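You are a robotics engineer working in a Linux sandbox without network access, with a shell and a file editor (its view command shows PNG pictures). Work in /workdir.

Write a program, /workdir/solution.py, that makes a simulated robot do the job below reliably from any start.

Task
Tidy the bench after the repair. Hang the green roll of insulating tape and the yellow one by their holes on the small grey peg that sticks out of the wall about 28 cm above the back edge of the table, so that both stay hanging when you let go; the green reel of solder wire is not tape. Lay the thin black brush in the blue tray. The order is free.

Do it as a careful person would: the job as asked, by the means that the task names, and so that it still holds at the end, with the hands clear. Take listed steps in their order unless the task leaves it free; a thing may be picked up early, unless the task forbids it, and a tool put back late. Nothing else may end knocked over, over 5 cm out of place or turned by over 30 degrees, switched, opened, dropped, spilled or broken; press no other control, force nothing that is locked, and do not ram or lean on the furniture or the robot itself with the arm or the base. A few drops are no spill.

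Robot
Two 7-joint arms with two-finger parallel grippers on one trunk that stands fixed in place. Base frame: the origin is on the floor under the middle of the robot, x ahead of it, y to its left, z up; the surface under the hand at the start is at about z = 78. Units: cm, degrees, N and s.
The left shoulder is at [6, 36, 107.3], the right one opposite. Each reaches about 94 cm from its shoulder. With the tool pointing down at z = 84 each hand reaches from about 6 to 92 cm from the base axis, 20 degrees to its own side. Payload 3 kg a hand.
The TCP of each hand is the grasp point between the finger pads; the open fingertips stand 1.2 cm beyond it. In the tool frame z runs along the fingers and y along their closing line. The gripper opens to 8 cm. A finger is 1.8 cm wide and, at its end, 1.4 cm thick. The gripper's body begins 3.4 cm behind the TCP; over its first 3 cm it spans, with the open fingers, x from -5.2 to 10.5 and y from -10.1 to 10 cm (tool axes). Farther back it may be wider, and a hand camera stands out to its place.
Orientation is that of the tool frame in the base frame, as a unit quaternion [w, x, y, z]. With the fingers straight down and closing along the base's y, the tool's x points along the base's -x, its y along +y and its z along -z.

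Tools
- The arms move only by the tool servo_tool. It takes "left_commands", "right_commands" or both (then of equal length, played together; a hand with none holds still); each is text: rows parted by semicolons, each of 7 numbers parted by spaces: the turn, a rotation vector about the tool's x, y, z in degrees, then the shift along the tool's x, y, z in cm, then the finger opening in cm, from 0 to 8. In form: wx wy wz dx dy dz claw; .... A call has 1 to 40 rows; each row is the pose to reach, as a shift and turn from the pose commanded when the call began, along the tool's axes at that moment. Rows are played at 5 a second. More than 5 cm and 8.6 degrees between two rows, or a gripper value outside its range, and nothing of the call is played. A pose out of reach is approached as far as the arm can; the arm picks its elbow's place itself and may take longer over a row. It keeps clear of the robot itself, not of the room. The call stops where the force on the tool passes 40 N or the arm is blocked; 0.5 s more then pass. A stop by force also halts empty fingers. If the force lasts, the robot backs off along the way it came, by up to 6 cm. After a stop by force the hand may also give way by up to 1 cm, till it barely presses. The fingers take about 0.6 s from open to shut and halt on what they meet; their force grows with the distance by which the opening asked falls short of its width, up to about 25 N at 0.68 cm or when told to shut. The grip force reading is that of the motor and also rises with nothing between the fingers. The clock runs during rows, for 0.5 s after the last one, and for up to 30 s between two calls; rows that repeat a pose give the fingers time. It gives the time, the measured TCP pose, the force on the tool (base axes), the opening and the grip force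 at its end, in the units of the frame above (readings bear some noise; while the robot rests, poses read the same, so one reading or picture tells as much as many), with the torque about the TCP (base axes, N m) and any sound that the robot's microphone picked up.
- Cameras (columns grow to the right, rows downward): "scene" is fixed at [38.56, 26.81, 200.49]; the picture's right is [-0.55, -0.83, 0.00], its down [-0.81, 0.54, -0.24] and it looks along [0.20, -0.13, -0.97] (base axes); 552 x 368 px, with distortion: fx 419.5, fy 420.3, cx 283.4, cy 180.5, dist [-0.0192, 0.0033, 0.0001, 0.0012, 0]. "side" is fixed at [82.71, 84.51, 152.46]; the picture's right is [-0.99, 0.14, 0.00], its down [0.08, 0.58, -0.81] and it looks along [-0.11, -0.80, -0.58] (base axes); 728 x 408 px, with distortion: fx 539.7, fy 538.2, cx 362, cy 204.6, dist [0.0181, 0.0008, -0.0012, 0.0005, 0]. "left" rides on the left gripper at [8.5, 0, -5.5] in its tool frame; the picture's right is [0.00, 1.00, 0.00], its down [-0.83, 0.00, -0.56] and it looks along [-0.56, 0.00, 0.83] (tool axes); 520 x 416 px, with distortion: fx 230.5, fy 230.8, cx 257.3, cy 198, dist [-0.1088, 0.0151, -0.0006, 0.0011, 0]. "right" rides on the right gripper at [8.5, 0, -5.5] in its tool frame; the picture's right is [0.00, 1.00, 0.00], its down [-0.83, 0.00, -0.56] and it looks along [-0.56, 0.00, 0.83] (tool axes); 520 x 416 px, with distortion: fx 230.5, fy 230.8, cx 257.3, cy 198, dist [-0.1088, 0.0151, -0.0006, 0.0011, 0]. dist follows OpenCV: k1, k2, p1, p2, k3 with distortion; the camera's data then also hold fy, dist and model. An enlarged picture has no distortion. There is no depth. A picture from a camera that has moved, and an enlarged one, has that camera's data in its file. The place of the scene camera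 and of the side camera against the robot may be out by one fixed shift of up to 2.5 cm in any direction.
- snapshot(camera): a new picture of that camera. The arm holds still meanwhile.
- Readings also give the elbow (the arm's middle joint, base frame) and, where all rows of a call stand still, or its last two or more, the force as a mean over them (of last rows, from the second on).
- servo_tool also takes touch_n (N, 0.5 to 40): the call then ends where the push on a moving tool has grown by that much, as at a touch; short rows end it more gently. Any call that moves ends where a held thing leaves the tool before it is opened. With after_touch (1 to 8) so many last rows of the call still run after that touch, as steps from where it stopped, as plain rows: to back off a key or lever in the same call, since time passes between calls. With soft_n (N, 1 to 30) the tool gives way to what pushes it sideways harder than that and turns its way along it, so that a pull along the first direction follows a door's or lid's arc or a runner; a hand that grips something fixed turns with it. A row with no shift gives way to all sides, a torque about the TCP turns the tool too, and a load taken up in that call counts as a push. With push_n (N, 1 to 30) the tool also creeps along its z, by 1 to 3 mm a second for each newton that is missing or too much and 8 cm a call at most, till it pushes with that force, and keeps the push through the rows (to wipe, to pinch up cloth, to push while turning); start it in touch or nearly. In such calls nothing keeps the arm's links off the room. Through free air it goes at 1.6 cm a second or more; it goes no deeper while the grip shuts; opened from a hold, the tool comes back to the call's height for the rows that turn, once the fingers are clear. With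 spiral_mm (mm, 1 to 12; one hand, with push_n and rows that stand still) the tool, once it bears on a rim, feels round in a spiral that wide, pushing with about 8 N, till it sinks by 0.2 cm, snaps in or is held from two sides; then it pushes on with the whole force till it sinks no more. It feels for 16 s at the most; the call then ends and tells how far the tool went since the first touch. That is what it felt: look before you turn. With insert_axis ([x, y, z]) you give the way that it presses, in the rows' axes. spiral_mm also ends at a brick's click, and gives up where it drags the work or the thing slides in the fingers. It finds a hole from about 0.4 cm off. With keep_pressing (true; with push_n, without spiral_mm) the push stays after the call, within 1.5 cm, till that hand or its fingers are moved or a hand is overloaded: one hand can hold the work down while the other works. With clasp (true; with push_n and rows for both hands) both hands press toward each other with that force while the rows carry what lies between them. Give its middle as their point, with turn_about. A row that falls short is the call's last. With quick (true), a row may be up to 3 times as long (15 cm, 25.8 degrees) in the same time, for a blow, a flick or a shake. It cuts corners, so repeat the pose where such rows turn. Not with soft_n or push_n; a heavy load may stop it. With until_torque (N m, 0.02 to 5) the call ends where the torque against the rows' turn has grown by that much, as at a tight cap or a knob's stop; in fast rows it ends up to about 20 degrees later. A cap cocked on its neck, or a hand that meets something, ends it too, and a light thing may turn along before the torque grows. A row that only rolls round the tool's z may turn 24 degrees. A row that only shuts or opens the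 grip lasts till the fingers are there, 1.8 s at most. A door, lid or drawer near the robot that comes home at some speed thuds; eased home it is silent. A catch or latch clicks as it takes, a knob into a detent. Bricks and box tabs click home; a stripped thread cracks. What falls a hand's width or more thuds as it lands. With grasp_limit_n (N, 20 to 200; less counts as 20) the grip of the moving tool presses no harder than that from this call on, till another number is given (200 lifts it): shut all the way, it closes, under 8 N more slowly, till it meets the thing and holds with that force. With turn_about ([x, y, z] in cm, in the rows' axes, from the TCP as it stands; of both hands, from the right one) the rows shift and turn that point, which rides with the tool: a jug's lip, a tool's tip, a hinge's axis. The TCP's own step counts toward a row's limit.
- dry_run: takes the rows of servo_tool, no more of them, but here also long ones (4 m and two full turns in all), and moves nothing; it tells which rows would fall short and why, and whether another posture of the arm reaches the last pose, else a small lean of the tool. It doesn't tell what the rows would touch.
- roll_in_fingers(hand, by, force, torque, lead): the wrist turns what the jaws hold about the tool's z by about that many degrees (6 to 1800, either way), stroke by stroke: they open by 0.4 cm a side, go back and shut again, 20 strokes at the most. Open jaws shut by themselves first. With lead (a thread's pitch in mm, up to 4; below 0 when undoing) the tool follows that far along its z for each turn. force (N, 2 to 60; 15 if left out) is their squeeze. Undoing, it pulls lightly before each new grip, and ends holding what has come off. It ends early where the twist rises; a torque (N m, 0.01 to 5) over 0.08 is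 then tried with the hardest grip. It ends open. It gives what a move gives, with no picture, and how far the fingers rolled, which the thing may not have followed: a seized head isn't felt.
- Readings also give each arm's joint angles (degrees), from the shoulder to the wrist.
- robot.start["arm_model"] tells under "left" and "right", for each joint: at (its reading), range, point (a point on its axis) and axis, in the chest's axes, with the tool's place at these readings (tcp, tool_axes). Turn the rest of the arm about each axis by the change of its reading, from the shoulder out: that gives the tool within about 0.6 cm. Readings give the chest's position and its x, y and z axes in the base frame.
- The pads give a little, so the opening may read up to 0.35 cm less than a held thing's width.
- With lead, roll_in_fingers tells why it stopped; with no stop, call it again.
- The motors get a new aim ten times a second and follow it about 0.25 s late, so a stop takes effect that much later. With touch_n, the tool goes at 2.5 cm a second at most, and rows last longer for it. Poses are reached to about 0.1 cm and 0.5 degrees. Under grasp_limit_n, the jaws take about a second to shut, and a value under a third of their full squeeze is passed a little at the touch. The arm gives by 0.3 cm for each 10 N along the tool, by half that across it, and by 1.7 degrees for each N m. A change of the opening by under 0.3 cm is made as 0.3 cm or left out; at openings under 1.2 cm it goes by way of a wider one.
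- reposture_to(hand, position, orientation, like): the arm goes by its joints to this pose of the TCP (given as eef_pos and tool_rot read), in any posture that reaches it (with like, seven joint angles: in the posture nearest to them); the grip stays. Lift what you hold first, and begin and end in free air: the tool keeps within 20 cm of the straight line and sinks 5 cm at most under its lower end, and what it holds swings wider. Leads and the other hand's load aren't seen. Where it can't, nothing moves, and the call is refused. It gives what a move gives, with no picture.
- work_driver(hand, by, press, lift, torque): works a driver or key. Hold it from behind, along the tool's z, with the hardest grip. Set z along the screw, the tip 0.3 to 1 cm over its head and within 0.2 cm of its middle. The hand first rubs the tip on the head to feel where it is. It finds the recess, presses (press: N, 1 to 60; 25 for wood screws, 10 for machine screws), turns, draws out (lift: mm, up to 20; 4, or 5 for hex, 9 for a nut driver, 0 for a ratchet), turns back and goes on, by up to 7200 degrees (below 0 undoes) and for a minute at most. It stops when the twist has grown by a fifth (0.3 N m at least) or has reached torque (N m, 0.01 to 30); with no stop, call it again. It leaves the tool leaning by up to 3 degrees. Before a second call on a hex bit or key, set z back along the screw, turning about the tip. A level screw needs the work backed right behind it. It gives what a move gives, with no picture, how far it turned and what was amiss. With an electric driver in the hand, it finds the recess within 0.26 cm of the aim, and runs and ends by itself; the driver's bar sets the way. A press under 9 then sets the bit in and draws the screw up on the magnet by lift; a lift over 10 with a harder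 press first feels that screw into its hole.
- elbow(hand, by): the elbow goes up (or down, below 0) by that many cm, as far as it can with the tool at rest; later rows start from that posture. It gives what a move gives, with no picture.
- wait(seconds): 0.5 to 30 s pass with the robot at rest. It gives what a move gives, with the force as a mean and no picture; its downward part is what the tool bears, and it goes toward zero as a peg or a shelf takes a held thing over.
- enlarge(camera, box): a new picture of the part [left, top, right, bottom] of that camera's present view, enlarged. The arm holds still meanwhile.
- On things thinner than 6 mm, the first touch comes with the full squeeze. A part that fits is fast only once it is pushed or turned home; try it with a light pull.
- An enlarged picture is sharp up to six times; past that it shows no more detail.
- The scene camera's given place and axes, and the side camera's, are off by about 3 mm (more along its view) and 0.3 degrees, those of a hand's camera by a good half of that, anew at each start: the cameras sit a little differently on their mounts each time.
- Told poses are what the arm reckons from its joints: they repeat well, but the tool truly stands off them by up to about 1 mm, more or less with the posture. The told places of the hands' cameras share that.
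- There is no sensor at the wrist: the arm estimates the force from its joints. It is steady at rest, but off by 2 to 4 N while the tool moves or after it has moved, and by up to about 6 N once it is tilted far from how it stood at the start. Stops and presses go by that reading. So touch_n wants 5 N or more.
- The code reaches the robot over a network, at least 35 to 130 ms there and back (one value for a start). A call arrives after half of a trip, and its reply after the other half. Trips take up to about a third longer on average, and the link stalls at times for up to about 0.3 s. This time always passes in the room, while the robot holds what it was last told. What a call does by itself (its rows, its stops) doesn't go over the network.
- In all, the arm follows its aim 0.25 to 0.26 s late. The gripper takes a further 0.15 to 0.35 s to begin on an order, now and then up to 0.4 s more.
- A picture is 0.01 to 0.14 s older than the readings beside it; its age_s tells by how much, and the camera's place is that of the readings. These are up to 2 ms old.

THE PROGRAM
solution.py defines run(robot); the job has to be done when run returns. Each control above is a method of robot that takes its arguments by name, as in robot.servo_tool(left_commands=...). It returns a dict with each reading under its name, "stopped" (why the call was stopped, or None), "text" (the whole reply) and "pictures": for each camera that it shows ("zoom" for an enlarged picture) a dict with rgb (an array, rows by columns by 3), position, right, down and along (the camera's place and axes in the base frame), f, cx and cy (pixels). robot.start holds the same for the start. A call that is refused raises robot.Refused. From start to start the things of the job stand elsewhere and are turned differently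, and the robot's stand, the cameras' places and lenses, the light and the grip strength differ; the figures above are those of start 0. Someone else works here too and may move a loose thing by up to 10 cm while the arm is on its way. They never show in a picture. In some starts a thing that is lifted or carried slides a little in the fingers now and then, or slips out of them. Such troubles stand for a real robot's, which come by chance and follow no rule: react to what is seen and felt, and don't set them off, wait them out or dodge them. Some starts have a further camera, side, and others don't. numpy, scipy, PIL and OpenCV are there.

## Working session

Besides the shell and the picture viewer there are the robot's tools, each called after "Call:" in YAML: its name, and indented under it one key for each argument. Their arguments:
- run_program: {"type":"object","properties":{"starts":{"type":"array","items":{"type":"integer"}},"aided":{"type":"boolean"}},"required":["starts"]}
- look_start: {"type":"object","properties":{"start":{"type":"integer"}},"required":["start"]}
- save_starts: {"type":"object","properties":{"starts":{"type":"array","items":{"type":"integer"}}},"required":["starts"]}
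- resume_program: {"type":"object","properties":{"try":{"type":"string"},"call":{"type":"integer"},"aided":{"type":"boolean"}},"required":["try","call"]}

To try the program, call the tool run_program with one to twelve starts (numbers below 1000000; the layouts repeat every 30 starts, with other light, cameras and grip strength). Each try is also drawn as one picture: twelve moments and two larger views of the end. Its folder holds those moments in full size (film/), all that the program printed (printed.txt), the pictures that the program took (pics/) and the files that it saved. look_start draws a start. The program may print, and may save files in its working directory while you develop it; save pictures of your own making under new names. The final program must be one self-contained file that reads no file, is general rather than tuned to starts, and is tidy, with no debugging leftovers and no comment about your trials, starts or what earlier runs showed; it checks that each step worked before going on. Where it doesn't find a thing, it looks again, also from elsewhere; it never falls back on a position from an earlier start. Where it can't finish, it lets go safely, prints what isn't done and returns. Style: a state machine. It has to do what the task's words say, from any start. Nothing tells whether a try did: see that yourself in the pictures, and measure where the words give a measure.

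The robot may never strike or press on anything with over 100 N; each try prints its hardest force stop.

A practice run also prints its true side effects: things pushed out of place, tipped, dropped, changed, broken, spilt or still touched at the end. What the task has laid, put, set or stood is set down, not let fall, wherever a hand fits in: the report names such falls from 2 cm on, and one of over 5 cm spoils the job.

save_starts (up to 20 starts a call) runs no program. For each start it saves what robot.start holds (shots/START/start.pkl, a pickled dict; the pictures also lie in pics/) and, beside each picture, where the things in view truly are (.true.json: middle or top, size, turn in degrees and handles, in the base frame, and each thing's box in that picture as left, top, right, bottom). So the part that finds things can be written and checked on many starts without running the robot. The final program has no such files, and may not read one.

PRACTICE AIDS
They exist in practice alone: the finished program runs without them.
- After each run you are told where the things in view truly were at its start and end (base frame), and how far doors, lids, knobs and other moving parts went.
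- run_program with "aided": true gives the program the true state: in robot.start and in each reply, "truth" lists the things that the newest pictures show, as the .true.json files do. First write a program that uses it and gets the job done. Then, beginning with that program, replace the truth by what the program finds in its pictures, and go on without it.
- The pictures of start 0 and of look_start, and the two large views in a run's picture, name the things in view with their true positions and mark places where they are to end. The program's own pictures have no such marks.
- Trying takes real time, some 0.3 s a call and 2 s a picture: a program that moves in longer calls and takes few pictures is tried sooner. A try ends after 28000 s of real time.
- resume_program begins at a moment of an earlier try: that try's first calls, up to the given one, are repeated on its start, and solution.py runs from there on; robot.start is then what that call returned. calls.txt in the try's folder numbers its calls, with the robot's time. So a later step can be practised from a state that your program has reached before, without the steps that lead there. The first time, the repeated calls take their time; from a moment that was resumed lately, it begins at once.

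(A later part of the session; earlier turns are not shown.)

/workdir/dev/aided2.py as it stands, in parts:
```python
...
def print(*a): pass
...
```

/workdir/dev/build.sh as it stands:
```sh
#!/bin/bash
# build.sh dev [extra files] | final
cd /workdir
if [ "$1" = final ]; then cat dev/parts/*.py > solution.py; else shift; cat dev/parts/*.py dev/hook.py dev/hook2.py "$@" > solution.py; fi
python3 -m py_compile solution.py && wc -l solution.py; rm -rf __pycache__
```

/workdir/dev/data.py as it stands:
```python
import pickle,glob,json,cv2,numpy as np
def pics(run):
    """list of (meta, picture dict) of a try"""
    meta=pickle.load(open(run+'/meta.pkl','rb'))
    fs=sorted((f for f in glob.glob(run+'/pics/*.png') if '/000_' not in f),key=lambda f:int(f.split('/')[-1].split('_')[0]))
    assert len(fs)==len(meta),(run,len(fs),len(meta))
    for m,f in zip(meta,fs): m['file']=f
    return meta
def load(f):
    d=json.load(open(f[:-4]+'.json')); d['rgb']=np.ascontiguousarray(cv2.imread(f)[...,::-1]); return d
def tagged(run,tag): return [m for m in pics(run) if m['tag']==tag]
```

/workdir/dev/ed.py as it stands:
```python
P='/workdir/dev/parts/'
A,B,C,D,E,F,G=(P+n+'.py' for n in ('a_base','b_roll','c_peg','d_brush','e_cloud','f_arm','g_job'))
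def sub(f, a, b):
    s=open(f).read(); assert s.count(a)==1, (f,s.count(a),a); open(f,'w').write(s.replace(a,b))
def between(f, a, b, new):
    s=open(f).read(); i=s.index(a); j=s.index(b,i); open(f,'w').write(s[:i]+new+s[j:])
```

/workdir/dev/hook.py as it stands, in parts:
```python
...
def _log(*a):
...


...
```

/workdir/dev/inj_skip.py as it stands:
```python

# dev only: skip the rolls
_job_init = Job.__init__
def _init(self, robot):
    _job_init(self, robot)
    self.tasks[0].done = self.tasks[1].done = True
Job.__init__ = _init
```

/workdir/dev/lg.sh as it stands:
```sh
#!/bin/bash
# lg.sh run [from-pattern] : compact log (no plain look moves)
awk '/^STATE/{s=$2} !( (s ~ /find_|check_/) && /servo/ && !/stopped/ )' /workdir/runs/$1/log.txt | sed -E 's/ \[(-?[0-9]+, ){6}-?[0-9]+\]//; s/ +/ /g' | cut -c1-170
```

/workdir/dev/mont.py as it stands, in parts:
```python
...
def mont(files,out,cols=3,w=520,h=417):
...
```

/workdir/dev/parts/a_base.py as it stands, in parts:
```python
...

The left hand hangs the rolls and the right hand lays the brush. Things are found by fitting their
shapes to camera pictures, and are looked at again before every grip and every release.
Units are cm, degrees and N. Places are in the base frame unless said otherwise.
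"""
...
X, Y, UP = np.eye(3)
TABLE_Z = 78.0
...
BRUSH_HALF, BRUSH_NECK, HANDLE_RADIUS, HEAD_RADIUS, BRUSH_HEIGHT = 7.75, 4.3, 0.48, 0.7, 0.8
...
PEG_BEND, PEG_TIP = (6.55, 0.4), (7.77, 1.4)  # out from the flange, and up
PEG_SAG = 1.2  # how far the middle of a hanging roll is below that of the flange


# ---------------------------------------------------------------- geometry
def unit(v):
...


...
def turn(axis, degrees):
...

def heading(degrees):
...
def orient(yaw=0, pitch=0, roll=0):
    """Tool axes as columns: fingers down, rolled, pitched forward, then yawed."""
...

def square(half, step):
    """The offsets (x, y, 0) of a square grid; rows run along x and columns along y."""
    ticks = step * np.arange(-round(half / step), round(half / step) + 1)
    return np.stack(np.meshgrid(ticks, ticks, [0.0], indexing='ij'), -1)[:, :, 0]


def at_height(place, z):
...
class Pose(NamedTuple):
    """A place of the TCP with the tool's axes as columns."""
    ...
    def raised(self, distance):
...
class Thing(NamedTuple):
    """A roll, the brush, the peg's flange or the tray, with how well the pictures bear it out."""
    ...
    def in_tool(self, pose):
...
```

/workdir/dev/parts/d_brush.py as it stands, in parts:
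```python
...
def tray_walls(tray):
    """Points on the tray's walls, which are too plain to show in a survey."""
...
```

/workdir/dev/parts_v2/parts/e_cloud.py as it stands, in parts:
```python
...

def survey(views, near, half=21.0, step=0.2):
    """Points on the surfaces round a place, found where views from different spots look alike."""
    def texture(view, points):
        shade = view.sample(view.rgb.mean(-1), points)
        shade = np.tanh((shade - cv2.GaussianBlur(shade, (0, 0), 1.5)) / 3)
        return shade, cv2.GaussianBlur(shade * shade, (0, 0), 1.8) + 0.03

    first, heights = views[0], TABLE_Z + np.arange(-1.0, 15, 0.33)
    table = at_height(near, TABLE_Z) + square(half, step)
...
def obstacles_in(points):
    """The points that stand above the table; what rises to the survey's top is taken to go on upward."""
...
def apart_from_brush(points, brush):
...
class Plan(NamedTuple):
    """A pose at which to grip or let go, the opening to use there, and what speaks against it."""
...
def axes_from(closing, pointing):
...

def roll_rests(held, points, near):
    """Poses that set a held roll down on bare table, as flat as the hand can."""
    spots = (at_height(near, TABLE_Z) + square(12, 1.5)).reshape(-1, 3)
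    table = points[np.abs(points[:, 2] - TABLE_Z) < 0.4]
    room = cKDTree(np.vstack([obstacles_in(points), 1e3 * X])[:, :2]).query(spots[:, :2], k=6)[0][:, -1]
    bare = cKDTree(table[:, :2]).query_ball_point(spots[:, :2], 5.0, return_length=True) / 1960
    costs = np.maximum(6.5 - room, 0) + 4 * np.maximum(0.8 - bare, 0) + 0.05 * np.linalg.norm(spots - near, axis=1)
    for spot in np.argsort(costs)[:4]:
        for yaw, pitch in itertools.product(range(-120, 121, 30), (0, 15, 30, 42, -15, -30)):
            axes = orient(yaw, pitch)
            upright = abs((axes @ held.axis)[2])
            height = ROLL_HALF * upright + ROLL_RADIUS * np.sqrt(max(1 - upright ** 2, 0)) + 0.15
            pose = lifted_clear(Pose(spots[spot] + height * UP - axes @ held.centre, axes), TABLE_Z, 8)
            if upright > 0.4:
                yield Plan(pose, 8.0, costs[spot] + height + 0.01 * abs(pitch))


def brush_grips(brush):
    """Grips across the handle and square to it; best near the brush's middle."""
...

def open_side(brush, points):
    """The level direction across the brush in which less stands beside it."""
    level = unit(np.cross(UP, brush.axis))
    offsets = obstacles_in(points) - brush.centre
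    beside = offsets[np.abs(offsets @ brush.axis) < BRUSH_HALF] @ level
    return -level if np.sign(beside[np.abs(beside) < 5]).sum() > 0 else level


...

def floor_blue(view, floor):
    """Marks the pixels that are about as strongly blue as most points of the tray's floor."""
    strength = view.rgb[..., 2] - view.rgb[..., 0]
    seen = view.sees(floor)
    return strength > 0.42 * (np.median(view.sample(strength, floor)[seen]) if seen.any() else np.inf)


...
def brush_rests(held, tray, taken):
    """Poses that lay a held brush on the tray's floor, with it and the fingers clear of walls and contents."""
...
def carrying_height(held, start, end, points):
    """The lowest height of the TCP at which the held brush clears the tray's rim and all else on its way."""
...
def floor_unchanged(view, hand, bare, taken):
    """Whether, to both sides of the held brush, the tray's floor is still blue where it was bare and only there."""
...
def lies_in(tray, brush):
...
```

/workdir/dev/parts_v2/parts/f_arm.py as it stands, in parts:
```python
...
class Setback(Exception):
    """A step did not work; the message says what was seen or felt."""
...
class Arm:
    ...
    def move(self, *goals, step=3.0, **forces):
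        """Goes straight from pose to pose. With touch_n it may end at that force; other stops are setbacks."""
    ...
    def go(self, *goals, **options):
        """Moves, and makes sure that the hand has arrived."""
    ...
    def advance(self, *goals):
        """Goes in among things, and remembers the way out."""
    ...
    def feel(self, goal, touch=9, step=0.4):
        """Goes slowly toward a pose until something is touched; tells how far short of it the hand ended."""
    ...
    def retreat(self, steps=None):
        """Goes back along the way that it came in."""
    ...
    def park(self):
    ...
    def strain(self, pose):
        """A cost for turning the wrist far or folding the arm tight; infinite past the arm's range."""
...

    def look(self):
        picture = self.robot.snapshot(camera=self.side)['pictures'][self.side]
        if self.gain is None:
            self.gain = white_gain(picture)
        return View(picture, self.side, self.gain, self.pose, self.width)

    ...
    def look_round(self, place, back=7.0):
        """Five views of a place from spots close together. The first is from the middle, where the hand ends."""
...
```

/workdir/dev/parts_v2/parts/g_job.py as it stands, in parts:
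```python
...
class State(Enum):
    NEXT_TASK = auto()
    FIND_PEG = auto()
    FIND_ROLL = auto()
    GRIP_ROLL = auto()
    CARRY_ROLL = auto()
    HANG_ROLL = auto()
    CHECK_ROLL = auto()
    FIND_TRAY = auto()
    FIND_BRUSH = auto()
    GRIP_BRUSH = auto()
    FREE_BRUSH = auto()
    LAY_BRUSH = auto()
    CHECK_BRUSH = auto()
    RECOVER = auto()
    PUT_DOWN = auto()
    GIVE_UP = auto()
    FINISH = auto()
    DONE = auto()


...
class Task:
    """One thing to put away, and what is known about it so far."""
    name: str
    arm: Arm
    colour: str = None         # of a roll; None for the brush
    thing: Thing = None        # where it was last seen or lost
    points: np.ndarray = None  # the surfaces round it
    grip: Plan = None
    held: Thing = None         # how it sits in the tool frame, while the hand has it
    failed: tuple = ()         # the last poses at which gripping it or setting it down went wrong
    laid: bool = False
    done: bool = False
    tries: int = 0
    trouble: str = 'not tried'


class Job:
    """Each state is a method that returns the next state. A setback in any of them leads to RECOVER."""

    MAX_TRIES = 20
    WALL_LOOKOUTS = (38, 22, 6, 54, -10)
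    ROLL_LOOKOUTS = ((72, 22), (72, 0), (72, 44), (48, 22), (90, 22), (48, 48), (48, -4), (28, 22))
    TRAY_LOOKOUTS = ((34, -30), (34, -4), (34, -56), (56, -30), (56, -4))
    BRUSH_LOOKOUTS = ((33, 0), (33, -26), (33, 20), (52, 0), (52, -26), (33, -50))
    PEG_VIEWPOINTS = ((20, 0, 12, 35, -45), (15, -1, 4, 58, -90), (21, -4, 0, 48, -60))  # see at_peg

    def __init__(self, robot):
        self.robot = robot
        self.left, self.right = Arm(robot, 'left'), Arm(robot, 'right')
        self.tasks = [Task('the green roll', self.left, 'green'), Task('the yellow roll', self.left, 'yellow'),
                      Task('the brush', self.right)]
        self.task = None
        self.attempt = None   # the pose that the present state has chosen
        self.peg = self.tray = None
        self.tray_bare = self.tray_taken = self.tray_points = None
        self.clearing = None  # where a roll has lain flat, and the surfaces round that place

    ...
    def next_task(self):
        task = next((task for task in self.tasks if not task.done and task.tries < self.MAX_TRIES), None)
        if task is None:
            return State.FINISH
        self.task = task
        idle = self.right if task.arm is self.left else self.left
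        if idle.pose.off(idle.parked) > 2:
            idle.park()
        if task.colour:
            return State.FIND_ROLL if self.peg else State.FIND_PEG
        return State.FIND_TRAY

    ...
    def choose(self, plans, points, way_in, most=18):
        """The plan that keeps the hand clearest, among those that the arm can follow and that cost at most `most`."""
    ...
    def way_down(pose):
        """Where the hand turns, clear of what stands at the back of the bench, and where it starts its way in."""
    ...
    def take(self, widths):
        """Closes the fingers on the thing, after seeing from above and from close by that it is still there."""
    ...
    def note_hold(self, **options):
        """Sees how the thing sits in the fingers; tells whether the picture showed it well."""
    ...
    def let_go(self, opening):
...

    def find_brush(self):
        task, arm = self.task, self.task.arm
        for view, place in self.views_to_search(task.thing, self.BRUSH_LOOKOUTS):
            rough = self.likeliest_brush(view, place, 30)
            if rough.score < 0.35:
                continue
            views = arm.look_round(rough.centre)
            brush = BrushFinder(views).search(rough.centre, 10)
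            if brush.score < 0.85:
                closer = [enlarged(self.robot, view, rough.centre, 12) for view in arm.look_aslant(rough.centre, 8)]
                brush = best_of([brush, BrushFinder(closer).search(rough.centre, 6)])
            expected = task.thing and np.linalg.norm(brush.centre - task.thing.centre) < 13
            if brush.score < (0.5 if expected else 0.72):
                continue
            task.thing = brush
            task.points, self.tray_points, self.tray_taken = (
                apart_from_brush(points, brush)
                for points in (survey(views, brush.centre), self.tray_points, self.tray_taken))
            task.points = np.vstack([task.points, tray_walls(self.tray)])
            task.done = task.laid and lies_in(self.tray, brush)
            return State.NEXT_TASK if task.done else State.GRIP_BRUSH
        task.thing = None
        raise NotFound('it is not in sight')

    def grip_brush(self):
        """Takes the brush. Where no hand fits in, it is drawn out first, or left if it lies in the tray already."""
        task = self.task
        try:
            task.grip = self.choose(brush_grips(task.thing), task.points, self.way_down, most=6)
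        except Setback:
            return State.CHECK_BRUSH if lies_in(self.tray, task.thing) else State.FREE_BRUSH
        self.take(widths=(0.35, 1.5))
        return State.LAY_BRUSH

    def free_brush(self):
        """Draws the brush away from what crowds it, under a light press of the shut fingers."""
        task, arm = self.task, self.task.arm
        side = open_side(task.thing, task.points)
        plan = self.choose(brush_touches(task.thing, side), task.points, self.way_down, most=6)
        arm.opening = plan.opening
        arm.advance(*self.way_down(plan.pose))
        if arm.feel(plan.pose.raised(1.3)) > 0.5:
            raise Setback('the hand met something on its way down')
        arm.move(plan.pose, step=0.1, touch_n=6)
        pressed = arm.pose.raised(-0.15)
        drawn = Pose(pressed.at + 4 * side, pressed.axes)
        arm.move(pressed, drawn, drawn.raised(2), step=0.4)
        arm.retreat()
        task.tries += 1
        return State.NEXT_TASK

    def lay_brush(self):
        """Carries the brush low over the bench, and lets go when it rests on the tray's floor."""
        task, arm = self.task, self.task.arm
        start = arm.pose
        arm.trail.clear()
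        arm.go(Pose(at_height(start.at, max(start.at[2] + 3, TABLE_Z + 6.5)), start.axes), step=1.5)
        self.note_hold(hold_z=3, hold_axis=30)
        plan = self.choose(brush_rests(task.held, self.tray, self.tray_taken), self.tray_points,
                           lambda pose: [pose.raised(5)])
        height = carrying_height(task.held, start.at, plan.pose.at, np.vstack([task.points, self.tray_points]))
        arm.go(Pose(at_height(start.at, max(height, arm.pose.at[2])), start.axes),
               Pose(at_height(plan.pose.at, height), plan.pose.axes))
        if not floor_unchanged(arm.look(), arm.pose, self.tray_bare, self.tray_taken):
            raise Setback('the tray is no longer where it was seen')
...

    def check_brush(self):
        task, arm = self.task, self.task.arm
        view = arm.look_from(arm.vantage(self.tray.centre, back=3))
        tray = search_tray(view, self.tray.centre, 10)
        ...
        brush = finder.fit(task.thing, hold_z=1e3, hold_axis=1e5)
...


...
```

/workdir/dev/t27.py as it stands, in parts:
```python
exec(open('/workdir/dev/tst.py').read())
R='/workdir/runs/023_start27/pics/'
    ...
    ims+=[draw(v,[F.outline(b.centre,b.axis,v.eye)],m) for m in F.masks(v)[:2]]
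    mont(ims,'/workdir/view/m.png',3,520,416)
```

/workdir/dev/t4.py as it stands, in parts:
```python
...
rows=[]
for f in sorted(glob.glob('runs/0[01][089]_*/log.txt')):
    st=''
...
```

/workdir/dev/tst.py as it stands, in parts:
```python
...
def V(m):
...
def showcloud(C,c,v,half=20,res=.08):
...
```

```bash
cd /workdir; grep -l "STATE free_brush" runs/*/log.txt; cat > dev/t27e.py <<'E'
exec(open('/workdir/dev/tst.py').read())
import subprocess
runs=[f[:-8] for f in subprocess.getoutput('grep -l "STATE free_brush" /workdir/runs/*/log.txt').split()]
ims=[]
for run in runs[-5:-1]:
    log=open(run+'/log.txt').read().split('\n')
    k=log.index('STATE free_brush the brush')
    j=max(i for i in range(k) if log[i].startswith('   found'))
    n=max(int(l.split()[0][1:]) for l in log[:j] if l.startswith('  #'))+1
    nums=[float(x) for x in log[j].replace('[',' ').replace(']',' ').split()[1:]]
    b=Thing(np.array(nums[:3]),unit(np.array(nums[3:6])))
    ms=[m for m in pics(run) if m['n']<=n and m['tag']=='find_brush']
    while any(m['name']=='enlarge' for m in ms[-5:]): ms=ms[:-1]
    vs=[V(m) for m in ms[-5:]][::-1]
    C=apart_from_brush(survey(vs,b.centre),b)
    print(run,b)
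    pickle.dump((b,C),open('/workdir/dev/free_'+run.split('/')[-1]+'.pkl','wb'))
    ims+=showcloud(C,b.centre,vs[0])
mont(ims,'/workdir/view/m.png',4,400,400)
E
python dev/t27e.py
```

```text
runs/017_start10/log.txt
runs/017_start16/log.txt
runs/017_start9/log.txt
runs/018_start10/log.txt
runs/018_start16/log.txt
runs/018_start9/log.txt
runs/019_start10/log.txt
runs/019_start9/log.txt
runs/025_start27/log.txt
runs/025_start57/log.txt
/workdir/runs/018_start9 Thing(centre=array([ 31.33, -18.18,  78.8 ]), axis=array([1.  , 0.01, 0.  ]), score=0.0)
/workdir/runs/019_start10 Thing(centre=array([ 33.34, -21.35,  78.8 ]), axis=array([-1.  , -0.05,  0.  ]), score=0.0)
/workdir/runs/019_start9 Thing(centre=array([ 31.32, -18.34,  78.8 ]), axis=array([ 1.  , -0.02,  0.  ]), score=0.0)
/workdir/runs/025_start27 Thing(centre=array([ 19.6, -22.2,  78.8]), axis=array([-0.05,  1.  , -0.  ]), score=0.0)
```

View /workdir/view/m.png

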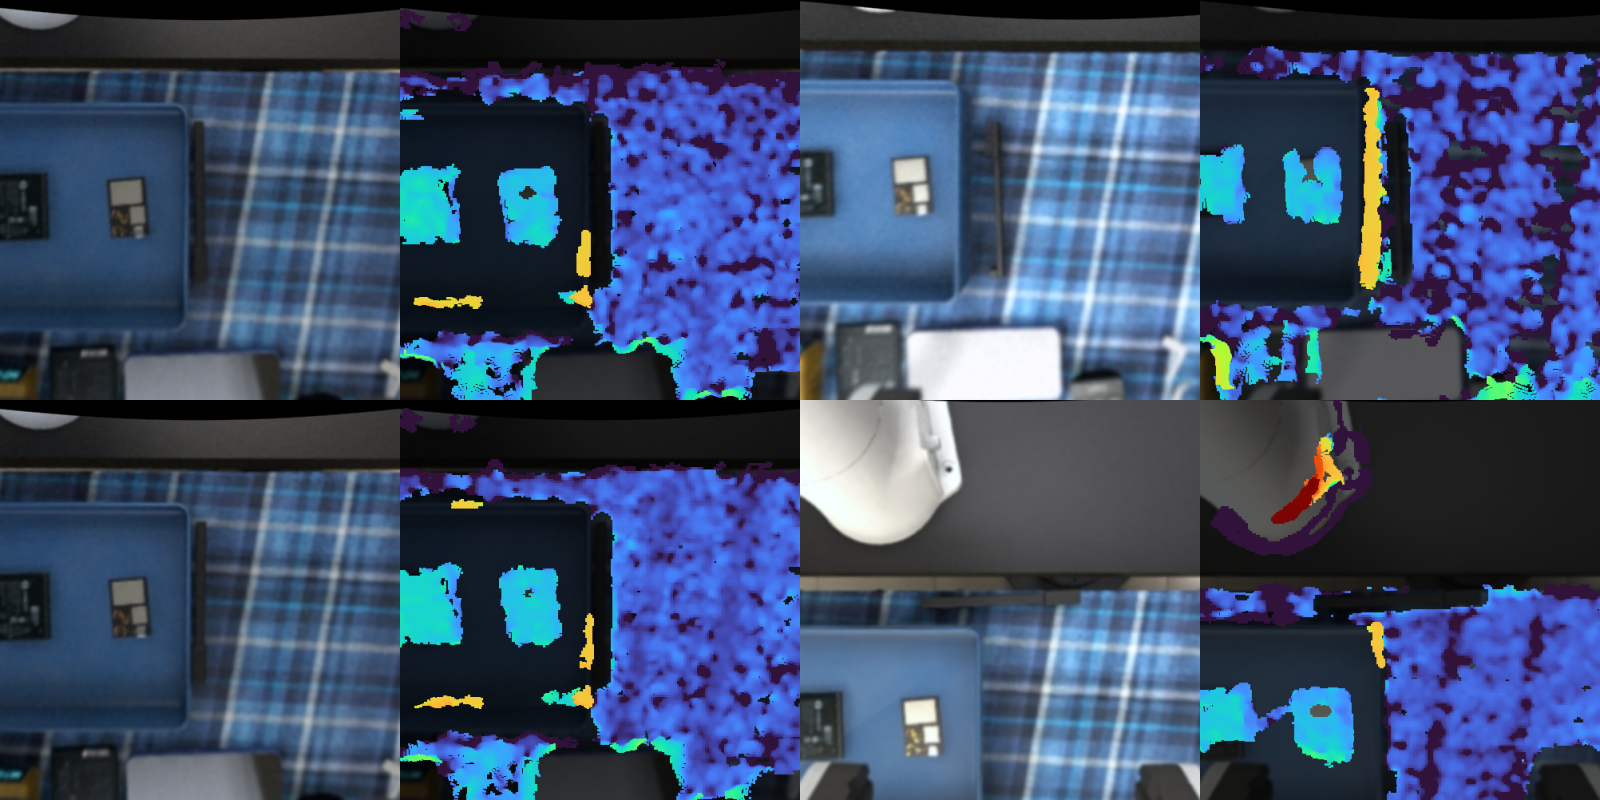

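```bash
cd /workdir; python - <<'E'
exec(open('/workdir/dev/ed.py').read())
between(E,'def roll_rests(held, points, near):','        for yaw, pitch in itertools.product(range(-120','''def table_in(points):
    """The bare table among the points, for looking up by x and y."""
    return cKDTree(points[np.abs(points[:, 2] - TABLE_Z) < 0.4, :2])


def bare_spots(points, near, radius):
    """A few places round `near` that have bare table within a radius, each with what speaks against it."""
    spots = (at_height(near, TABLE_Z) + square(12, 1.5)).reshape(-1, 3)
    room = cKDTree(np.vstack([obstacles_in(points), 1e3 * X])[:, :2]).query(spots[:, :2], k=6)[0][:, -1]
    seen = table_in(points).query_ball_point(spots[:, :2], radius, return_length=True) * SURVEY_STEP ** 2
    costs = np.maximum(radius + 1.5 - room, 0) + 4 * np.maximum(0.8 - seen / (np.pi * radius ** 2), 0)
    costs += 0.05 * np.linalg.norm(spots - near, axis=1)
    return [(spots[index], costs[index]) for index in np.argsort(costs)[:4]]


def roll_rests(held, points, near):
    """Poses that set a held roll down on bare table, as flat as the hand can."""
    for spot, cost in bare_spots(points, near, 5.0):
''')
sub(E,'Pose(spots[spot] + height * UP','Pose(spot + height * UP')
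sub(E,'costs[spot] + height + 0.01','cost + height + 0.01')
sub(E,'def survey(views, near, half=21.0, step=0.2):','def survey(views, near, half=21.0):')
sub(E,'square(half, step)\n    drift','square(half, SURVEY_STEP)\n    drift')
sub(A,'PEG_SAG = 1.2  # how far the middle of a hanging roll is below that of the flange\n','PEG_SAG = 1.2  # how far the middle of a hanging roll is below that of the flange\nSURVEY_STEP = 0.2  # the spacing of the points that describe surfaces\n')
between(E,'def open_side(brush, points):','def floor_blue','''def open_way(brush, points, toward):
    """A direction in which the brush can slide onto bare table: across it, or else along it. None if there is none."""
    def merit(way):
        swept = apart_from_brush(np.vstack([spine + distance * way for distance in range(2, 6)]), brush)
        return np.mean(table.query(swept[:, :2])[0] < 0.3) + 0.1 * way @ unit(toward - brush.centre)

    table, level = table_in(points), unit(np.cross(UP, brush.axis))
    spine = brush.centre + np.linspace(-BRUSH_HALF, BRUSH_HALF, 16)[:, None] * brush.axis
    ways = (max(line, -line, key=merit) for line in (level, np.cross(level, UP)))
    return next((way for way in ways if merit(way) > 0.7), None)


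def brush_touches(brush):
    """Poses that have the shut fingertips a little below the handle's top, with their narrow way across it."""
    level = unit(np.cross(UP, brush.axis))
    for way, along, aside in itertools.product((1, -1), (0.5, 2.3, -1.5, -3.5), np.linspace(-0.9, 0.9, 7)):
        pose = Pose(brush.centre + along * brush.axis + aside * level + UP, axes_from(way * np.cross(level, UP), -UP))
        yield Plan(pose, 0.0, 0.25 * abs(along - 0.5) + 2 * abs(aside))


def brush_stopovers(held, points, near):
    """Poses that lay a held brush on bare table."""
    for (spot, cost), yaw in itertools.product(bare_spots(points, near, BRUSH_HALF), range(0, 360, 30)):
        axes = orient(yaw)
        yield Plan(Pose(at_height(spot - axes @ held.centre, TABLE_Z + 1.35), axes), 3.6, cost)


''')
sub(F,'''    def look(self):
''','''    def suits(self, place):
        """Whether the arm need neither fold tight nor stretch out to point straight down at a place."""
        return 34 < np.linalg.norm((place - self.shoulder)[:2]) < 78

    def look(self):
''')
sub(G,'''    FREE_BRUSH = auto()
''','''    FREE_BRUSH = auto()
    CHANGE_HANDS = auto()
    PASS_BRUSH = auto()
''')
sub(G,'''    name: str
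    arm: Arm
    colour: str = None         # of a roll; None for the brush
''','''    name: str
    colour: str = None         # of a roll; None for the brush
    arm: Arm = None            # the arm that is at work on it
''')
sub(G,'''[Task('the green roll', self.left, 'green'), Task('the yellow roll', self.left, 'yellow'),
                      Task('the brush', self.right)]''','''[Task('the green roll', 'green'), Task('the yellow roll', 'yellow'), Task('the brush')]''')
sub(G,'''    MAX_TRIES = 20
''','''    MAX_TRIES = 20
    MIDDLE = np.array([33.0, 0.0, TABLE_Z])  # a place that suits both arms
''')
sub(G,'''        self.clearing = None ''','''        self.middle_points = None
        self.clearing = None ''')
sub(G,'''        idle = self.right if task.arm is self.left else self.left
''','''        task.arm, idle = (self.left, self.right) if task.colour else (self.right, self.left)
''')
between(G,'    def grip_brush(self):','    def check_brush(self):','''    def grip_brush(self):
        """Takes the brush. If the hand can't get at it, it is left in the tray or else brought out into the open."""
        task = self.task
        try:
            task.grip = self.choose(brush_grips(task.thing), task.points, self.way_down, most=6)
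        except Setback:
            if lies_in(self.tray, task.thing):
                return State.CHECK_BRUSH
            better_left = self.left.suits(task.thing.centre) and not task.arm.suits(task.thing.centre)
            return State.CHANGE_HANDS if better_left else State.FREE_BRUSH
        self.take(widths=(0.35, 1.5))
        return State.LAY_BRUSH if task.arm is self.right else State.PASS_BRUSH

    def free_brush(self):
        """Draws the brush away from what crowds it, under a light press of the shut fingers."""
        task, arm = self.task, self.task.arm
        way = open_way(task.thing, task.points, self.MIDDLE)
        if way is None:
            raise Setback('there is no room to grip it, and no bare table to draw it to')
        plan = self.choose(brush_touches(task.thing), task.points, self.way_down, most=6)
        arm.opening = plan.opening
        arm.advance(*self.way_down(plan.pose))
        if arm.feel(plan.pose.raised(1.3)) > 0.5:
            raise Setback('the hand met something on its way down')
        arm.move(plan.pose, step=0.1, touch_n=6)
        pressed = arm.pose.raised(-0.15)
        drawn = Pose(pressed.at + 4 * way, pressed.axes)
        arm.move(pressed, drawn, drawn.raised(2), step=0.4)
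        arm.retreat()
        task.tries += 1
        return State.NEXT_TASK

    def change_hands(self):
        """The right hand looks over the middle of the bench, and makes way for the left."""
        points = survey(self.right.look_round(self.MIDDLE), self.MIDDLE)
        self.middle_points = np.vstack([apart_from_brush(points, self.task.thing), tray_walls(self.tray)])
        self.right.park()
        self.task.arm = self.left
        return State.GRIP_BRUSH

    def carry_brush(self, rests, points):
        """Carries the brush low over the bench, to above the best of the poses that `rests` gives for its hold."""
        task, arm = self.task, self.task.arm
        start = arm.pose
        arm.trail.clear()
        arm.go(Pose(at_height(start.at, max(start.at[2] + 3, TABLE_Z + 6.5)), start.axes), step=1.5)
        self.note_hold(hold_z=3, hold_axis=30)
        plan = self.choose(rests(task.held), points, lambda pose: [pose.raised(5)])
        height = carrying_height(task.held, start.at, plan.pose.at, np.vstack([task.points, points]))
        arm.go(Pose(at_height(start.at, max(height, arm.pose.at[2])), start.axes),
               Pose(at_height(plan.pose.at, height), plan.pose.axes))
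        return plan

    def lower_brush(self, plan):
        """Lets go of the brush once it rests on what is beneath it."""
        task, arm = self.task, self.task.arm
        if arm.feel(plan.pose, touch=8, step=0.23) > 1.8:
            raise Setback('the hand met something as it laid it down')
        self.let_go(plan.opening)
        task.laid = True
        arm.retreat()

    def pass_brush(self):
        """The left hand lays the brush where the right one can take it."""
        arm, points = self.task.arm, self.middle_points
        self.lower_brush(self.carry_brush(lambda held: brush_stopovers(held, points, self.MIDDLE), points))
        arm.move(arm.pose.raised(10))
        self.task.tries += 1
        return State.NEXT_TASK

    def lay_brush(self):
        arm = self.task.arm
        plan = self.carry_brush(lambda held: brush_rests(held, self.tray, self.tray_taken), self.tray_points)
        if not floor_unchanged(arm.look(), arm.pose, self.tray_bare, self.tray_taken):
            raise Setback('the tray is no longer where it was seen')
        self.lower_brush(plan)
        return State.CHECK_BRUSH

''')
sub(A,'''The left hand hangs the rolls and the right hand lays the brush. Things are found by fitting their
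shapes to camera pictures, and are looked at again before every grip and every release.
''','''The left hand hangs the rolls and the right hand lays the brush; the left one fetches a brush that the
right one can't get at. Things are found by fitting their shapes to camera pictures, and are looked at
again before every grip and every release.
''')
E
python - <<'E'
exec(open('/workdir/dev/tst.py').read())
for f in sorted(glob.glob('/workdir/dev/free_*.pkl')):
    b,C=pickle.load(open(f,'rb')); print(f,b.centre,open_way(b,C,Job.MIDDLE))
E
dev/build.sh dev dev/inj_skip.py; awk 'length>120' dev/parts/*.py
```

```text
/workdir/dev/free_018_start9.pkl [ 31.33 -18.18  78.8 ] [-0.01  1.    0.  ]
/workdir/dev/free_019_start10.pkl [ 33.34 -21.35  78.8 ] [-0.05  1.   -0.  ]
/workdir/dev/free_019_start9.pkl [ 31.32 -18.34  78.8 ] [ 0.02  1.   -0.  ]
/workdir/dev/free_025_start27.pkl [ 19.6 -22.2  78.8] [ 1.    0.05 -0.  ]
1592 solution.py
```

Call:
run_program:
  starts: [27]
  aided: true

```text
start 27: the program ran to its end; ended at 196 s after 135 calls; force stops 0; side effects: none; picture: runs/026_start27/film.png
truly, at the start (base frame, cm): insulating tape middle [75.0, 15.7, 78.9], turned -91.0 degrees; tape peg top [101.0, 25.0, 106.5], turned -90.0 degrees; insulating tape middle [66.5, 16.0, 78.9], turned -90.0 degrees; anti-static brush middle [19.5, -22.3, 78.7], turned 93.0 degrees; parts tray top [32.0, -37.0, 78.3], turned 0.0 degrees; yellow and red screwdriver middle [58.8, -9.3, 80.8], turned -75.0 degrees; heating plate middle [56.0, 33.5, 81.5], turned -90.0 degrees; heating plate dial middle [48.6, 27.3, 81.1], turned to 0.0 degrees (shut 0.0, open 270.0); cell tester slider middle [52.3, 19.3, 80.7], slid to -0.0 (shut 0.0, open 0.4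); remote number three key middle [56.0, -12.6, 79.7], slid to -0.0 (shut 0.0, open 0.1); remote number six key middle [54.9, -12.7, 79.7], slid to -0.0 (shut 0.0, open 0.1); remote channel down key middle [58.5, -12.3, 79.7], slid to -0.0 (shut 0.0, open 0.1); remote number nine key middle [53.8, -12.8, 79.7], slid to -0.0 (shut 0.0, open 0.1); remote last key middle [52.7, -13.0, 79.7], slid to -0.0 (shut 0.0, open 0.1); remote number two key middle [55.9, -11.0, 79.7], slid to -0.0 (shut 0.0, open 0.1); remote exit key middle [61.5, -12.2, 79.7], slid to -0.0 (shut 0.0, open 0.1)
truly, at the end (base frame, cm): insulating tape middle [75.0, 15.7, 78.9], turned -91.0 degrees; tape peg top [101.0, 25.0, 106.5], turned -90.0 degrees; insulating tape middle [66.5, 16.0, 78.9], turned -90.0 degrees; anti-static brush middle [37.4, -35.7, 79.1], turned 90.0 degrees; parts tray top [32.0, -37.0, 78.3], turned 0.0 degrees; ultrasonic bath lid middle [57.6, 65.0, 90.1], turned to -0.0 degrees (shut 0.0, open 105.0); heating plate middle [56.0, 33.5, 81.5], turned -90.0 degrees; charger start key middle [47.3, -46.3, 79.7], slid to -0.0 (shut 0.0, open 0.2); battery charger middle [53.5, -43.5, 79.9], turned -90.0 degrees; heating plate dial middle [48.6, 27.3, 81.1], turned to 0.0 degrees (shut 0.0, open 270.0); spare phone battery middle [50.0, -34.4, 78.2], turned -88.0 degrees; green circuit board middle [49.5, 50.5, 78.1], turned -10.0 degrees; soldering iron middle [62.4, -58.5, 82.1], turned 90.0 degrees; polishing sponge middle [33.0, 45.0, 78.9]; soldering iron lead middle [58.8, -52.6, 78.8]; spare phone battery middle [32.0, -42.0, 78.6], turned 2.0 degrees
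truly, parts that move: heating plate dial turns from 0 (shut) to 270 (open) degrees: 0 at the start, 0 to 0 on the way, 0 at the end; cell tester slider slides from 0 (shut) to 4 (open) mm: -0 at the start, -0 to -0 on the way, -0 at the end; remote number three key slides from 0 (shut) to 1 (open) mm: -0 at the start, -0 to -0 on the way, -0 at the end; remote number six key slides from 0 (shut) to 1 (open) mm: -0 at the start, -0 to -0 on the way, -0 at the end; remote channel down key slides from 0 (shut) to 1 (open) mm: -0 at the start, -0 to -0 on the way, -0 at the end; remote number nine key slides from 0 (shut) to 1 (open) mm: -0 at the start, -0 to -0 on the way, -0 at the end; remote last key slides from 0 (shut) to 1 (open) mm: -0 at the start, -0 to -0 on the way, -0 at the end; remote number two key slides from 0 (shut) to 1 (open) mm: -0 at the start, -0 to -0 on the way, -0 at the end
Setback with the brush: it is not seen to lie where it did.
```

```bash
cd /workdir; dev/lg.sh 026_start27 | grep -v "truth part\|truth $" | cut -c1-200
```

```text
 truth insu[75.0, 15.7, 78.9]/-91/0 insu[66.5, 16.0, 78.9]/-90/0 anti[19.5, -22.3, 78.7]/93/0 part[32.0, -37.0, 78.3]/0/None
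STATE next_task 
 #1 servo l 2.0 [48.0, 41.42, 117.23] w 8.0 F [0.4, -0.4, 0.8] 
STATE find_tray the brush
 tray [ 32.15 -36.8 81.5 ] [1. 0. 0.] 0.86
STATE find_brush the brush
 found [ 19.6 -22.18 78.8 ] [-0.05 1. -0. ] 0.99
STATE grip_brush the brush
 #27 dry right hand would fall short: row 1, 2, 3 (row 1: joint 2, 4 at its end (1 is at the shoulder); short by 2.3 cm and 23.0 degrees; another posture of the arm reach
 #28 dry right hand would fall short: row 1, 2, 3 (row 1: joint 2, 4 at its end (1 is at the shoulder); short by 1.8 cm and 16.0 degrees; another posture of the arm reach
STATE change_hands the brush
 #29 servo r 36.6 [29.38, 0.03, 102.95] w 8.0 F [-1.5, 1.1, 1.3] 
 #31 servo r 37.9 [33.34, -5.05, 103.05] w 8.0 F [-0.9, 2.2, -1.4] 
 #33 servo r 39.2 [36.95, -0.06, 103.07] w 8.0 F [-1.5, 0.5, -0.5] 
 #35 servo r 40.6 [33.34, 5.06, 103.15] w 8.0 F [0.2, -0.2, -0.2] 
 #37 servo r 41.7 [33.45, -0.08, 103.06] w 8.0 F [-0.5, 2.0, -0.2] 
 #39 servo r 47.9 [47.86, -41.42, 117.32] w 8.0 F [-2.3, 1.5, 1.3] 
STATE grip_brush the brush
 plan [ 19.58 -21.68 79.4 ] yaw -87 z [ 0. -0. -1.] 3.6 cost 0.18
 #41 servo l 53.4 [20.77, -19.18, 95.31] w 3.57 F [-2.0, 0.1, 0.2] 
 #42 servo l 54.2 [19.55, -21.62, 94.4] w 3.57 F [1.9, 0.5, 3.1] 
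 #43 servo l 55.4 [19.62, -21.69, 88.38] w 3.57 F [-0.2, -0.5, 2.3] 
 see [ 19.09 -22.35 78.82] [-0.04 1. -0. ] 0.98 tool [-0.62 -0.6 9.56]
 #45 servo l 60.8 [19.07, -21.77, 79.35] w 3.57 F [-0.2, -0.9, 3.1] 
 see [ 19.18 -22.27 78.87] [-0.04 1. -0. ] 0.98 tool [-0.51 0.08 0.48]
 #47 servo l 62.2 [19.05, -21.78, 79.38] w 0.9 F [0.2, -0.7, 2.5] 
 truth anti[19.1, -22.3, 78.7]/93/1
STATE pass_brush the brush
 #48 servo l 63.6 [19.05, -21.73, 84.5] w 0.9 F [-0.6, -0.9, 1.0] 
 truth anti[19.1, -22.3, 83.9]/93/1
 truth anti[19.1, -22.2, 83.8]/93/1
 see [ 19.03 -22.36 83.96] [-0. 1. -0.03] 0.67 tool [-0.62 -0.05 0.54]
 truth anti[19.1, -22.3, 83.8]/93/1
 plan [32.73 0.56 79.35] yaw -60 z [ 0. 0. -1.] 3.6 cost 0.02
 #51 servo l 66.7 [32.64, 0.59, 88.48] w 0.9 F [0.1, -0.7, 3.4] 
 truth anti[32.9, 0.2, 87.8]/120/1
 #52 servo l 72.1 [32.68, 0.55, 83.02] w 0.9 F [-0.4, -0.8, 3.1] 
 truth anti[32.9, 0.1, 82.4]/120/1
 #53 servo l 75.9 [32.74, 0.55, 79.38] w 0.9 F [0.5, 0.3, 3.6] 
 truth anti[33.0, 0.1, 78.7]/120/1
 #54 servo l 77.0 [32.72, 0.56, 79.34] w 3.6 F [0.6, 0.0, 2.6] 
 truth anti[33.0, 0.1, 78.7]/120/0
 #55 servo l 78.6 [32.66, 0.66, 88.44] w 3.6 F [0.4, -1.1, 1.4] 
 #56 servo l 80.0 [32.58, 0.57, 98.53] w 3.6 F [-1.8, -1.0, 1.0] 
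STATE next_task the brush
 #57 servo l 83.9 [48.03, 41.46, 117.25] w 7.97 F [-0.9, -1.7, 1.1] 
STATE find_tray the brush
 tray [ 32.15 -36.95 81.5 ] [1. 0. 0.] 0.87
STATE find_brush the brush
 found [33.24 0.22 78.8 ] [-0.5 0.87 0. ] 1.0
STATE grip_brush the brush
 plan [32.99 0.66 79.4 ] yaw 120 z [-0. 0. -1.] 3.6 cost 0.46
 #84 servo r 120.7 [32.95, 0.69, 94.46] w 3.6 F [-2.1, 0.1, -0.2] 
 #85 servo r 121.8 [32.98, 0.64, 88.37] w 3.6 F [0.1, 0.7, 0.8] 
 see [33.01 0.34 78.81] [-0.5 0.87 0. ] 1.0 tool [0.29 0.1 9.56]
 #87 servo r 127.2 [32.94, 0.6, 79.42] w 3.6 F [-0.1, 1.9, 2.3] 
 truth anti[35.6, -8.6, 78.7]/120/0
 see [31.77 -1.3 78.79] [-0.55 0.84 0. ] 0.02 tool [1.07 1.96 0.63]
!! SETBACK GRIP_BRUSH it is not seen to lie where it did
STATE recover the brush
 #89 servo r 129.1 [32.91, 0.6, 88.3] w 3.6 F [-1.5, 0.5, 1.1] 
 #90 servo r 130.4 [32.97, 0.66, 94.54] w 3.6 F [0.1, -0.1, 0.4] 
STATE next_task the brush
STATE find_tray the brush
 tray [ 32.15 -36.8 81.5 ] [1. 0. 0.] 0.87
STATE find_brush the brush
 found [35.72 -8.36 78.8 ] [-0.5 0.87 0. ] 0.99
STATE grip_brush the brush
 plan [35.47 -7.93 79.4 ] yaw 120 z [-0. 0. -1.] 3.6 cost 0.51
 #117 servo r 167.6 [35.52, -7.91, 94.35] w 3.6 F [-1.1, -0.7, 0.7] 
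 #118 servo r 168.7 [35.42, -7.94, 88.46] w 3.6 F [-2.3, 0.0, -0.1] 
 see [35.52 -8.37 78.81] [-0.5 0.87 0. ] 1.0 tool [0.42 0.13 9.65]
 #120 servo r 174.1 [35.3, -8.02, 79.38] w 3.6 F [-0.5, 1.7, 1.6] 
 see [35.54 -8.38 78.88] [-0.5 0.87 0. ] 0.97 tool [ 0.43 -0.02 0.5 ]
 #122 servo r 175.7 [35.29, -8.04, 79.38] w 0.9 F [-0.4, 1.7, 1.8] 
STATE lay_brush the brush
 #123 servo r 177.1 [35.31, -8.04, 84.54] w 0.9 F [-1.1, 0.8, 0.9] 
 truth anti[35.6, -8.6, 83.9]/120/0
 see [35.56 -8.41 84.01] [-0.5 0.87 0.02] 1.0 tool [ 0.45 -0.03 0.53]
 truth anti[35.6, -8.5, 83.8]/120/0
 plan [ 37.35 -35.2 79.65] yaw 90 z [ 0. 0. -1.] 1.9 cost 0.52
 #126 servo r 181.3 [37.23, -35.24, 84.91] w 0.87 F [-1.4, 1.3, 1.8] 
 truth anti[37.2, -35.8, 84.2]/90/0 part[32.0, -37.0, 80.0]/0/0
 truth anti[37.3, -35.8, 84.2]/90/0
 #128 servo r 186.9 [37.41, -35.11, 79.84] w 0.87 F [-1.5, -0.2, 2.5] stopped in row 23 (right hand): the force on the tool changed by as much as was asked; the commanded
 truth anti[37.4, -35.7, 79.1]/90/0
 #129 servo r 188.1 [37.4, -35.11, 79.83] w 1.88 F [-1.1, 0.7, 2.1] 
 #130 servo r 189.3 [37.22, -35.25, 84.91] w 1.88 F [-1.6, 0.3, -1.9] 
STATE check_brush the brush
STATE next_task the brush
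STATE finish the brush
 #134 servo l 194.4 [48.04, 41.43, 117.26] w 7.97 F [0.3, 0.9, 2.6] 
 #135 servo r 196.3 [48.12, -41.52, 117.28] w 8.0 F [-2.8, 0.3, -0.3] 
RESULT [(True, 0), (True, 0), (True, 2)]
```

View /workdir/runs/026_start27/film.png

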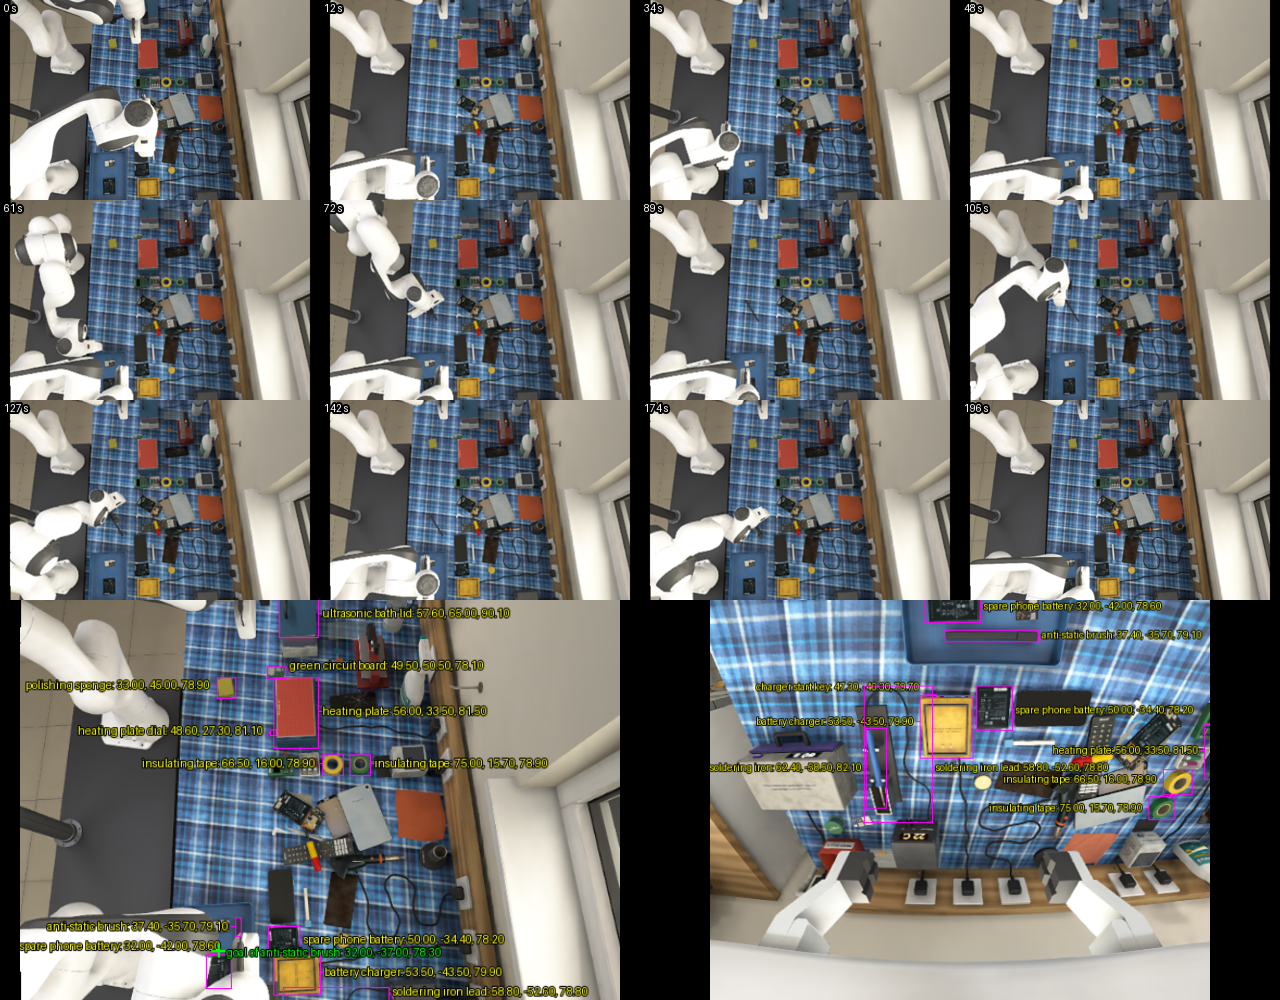

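```bash
cd /workdir; cat > dev/inj_edge.py <<'E'

# dev only: skip the rolls; first lay the brush at an awkward place, then forget it
_job_init = Job.__init__
def _init(self, robot):
    _job_init(self, robot)
    self.tasks[0].done = self.tasks[1].done = True
    self.placed = False
Job.__init__ = _init
# layout's brush place -> x, y from the tray's middle, heading of the head, where to hold it
_CASES = {(36.5, 3.8): (26.5, 17.5, 180, 0.5), (32.0, 12.9): (22.6, 22, 60, 0.5), (30.3, -11.9): (19.4, 40, 90, 0.5),
          (29.7, -8.5): (20.0, 9, -90, -6.5), (21.1, 12.3): (19.6, 16, -90, -1.5), (28.7, -1.6): (25.5, 20, -35, 0.5),
          (35.7, 12.8): (19.5, 22, 91, 0.5), (26.4, 12.1): (20.2, 12, 90, 2.3)}
_grip = Job.grip_brush
def _grip_place(self):
    if self.placed:
        return _grip(self)
    task = self.task
    if not hasattr(self, 'case'):
        self.case = _CASES[min(_CASES, key=lambda k: np.linalg.norm(task.thing.centre[:2] - k))]
    x, dy, yaw, along = self.case
    _log('INJECT', self.case)
    self.right.park(); arm = task.arm = self.left
    b = task.thing
    # first turn it on the open table so that the final grip suits the left wrist
    want = heading(yaw)
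    plans = [p for p in brush_grips(b) if abs((p.pose.at - b.centre) @ b.axis - along) < 0.1]
    def goal(p):
        held = b.in_tool(p.pose)
        R = turn(UP, yaw - np.degrees(np.arctan2(b.axis[1], b.axis[0])))
        axes = R @ p.pose.axes
        return Pose(at_height(np.array([x, self.tray.centre[1] + dy, 0]) - axes @ held.centre, 79.4), axes)
    good = [p for p in plans if arm.strain(p.pose) + arm.strain(goal(p)) < np.inf]
    if not good:
        p = min(brush_grips(b), key=lambda p: p.cost + arm.strain(p.pose))
        task.grip = p; self.take(widths=(0.35, 1.5)); arm.trail.clear()
        mid = min((Pose(np.array([31, 2, 79.4]), turn(UP, s) @ p.pose.axes) for s in (-70, 70)), key=arm.strain)
        arm.go(arm.pose.raised(5), mid.raised(5)); arm.feel(mid); self.let_go(3.6); arm.retreat(); arm.move(arm.pose.raised(10))
        return State.NEXT_TASK
    task.grip = min(good, key=lambda p: p.cost + arm.strain(p.pose) + arm.strain(goal(p)))
    end = goal(task.grip)
    self.take(widths=(0.35, 1.5)); arm.trail.clear()
    arm.go(arm.pose.raised(7), Pose(np.array([33, 0, 86.4]), orient(-60) if False else end.axes), end.raised(7))
    arm.feel(end, step=0.25); self.let_go(1.9); arm.retreat(); arm.move(arm.pose.raised(10))
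    _log('INJECTED')
    self.placed = True; task.thing = None; task.laid = False; task.tries = 0; task.failed = ()
    return State.NEXT_TASK
Job.grip_brush = _grip_place
E
dev/build.sh dev dev/inj_edge.py
```

```text
1632 solution.py
```

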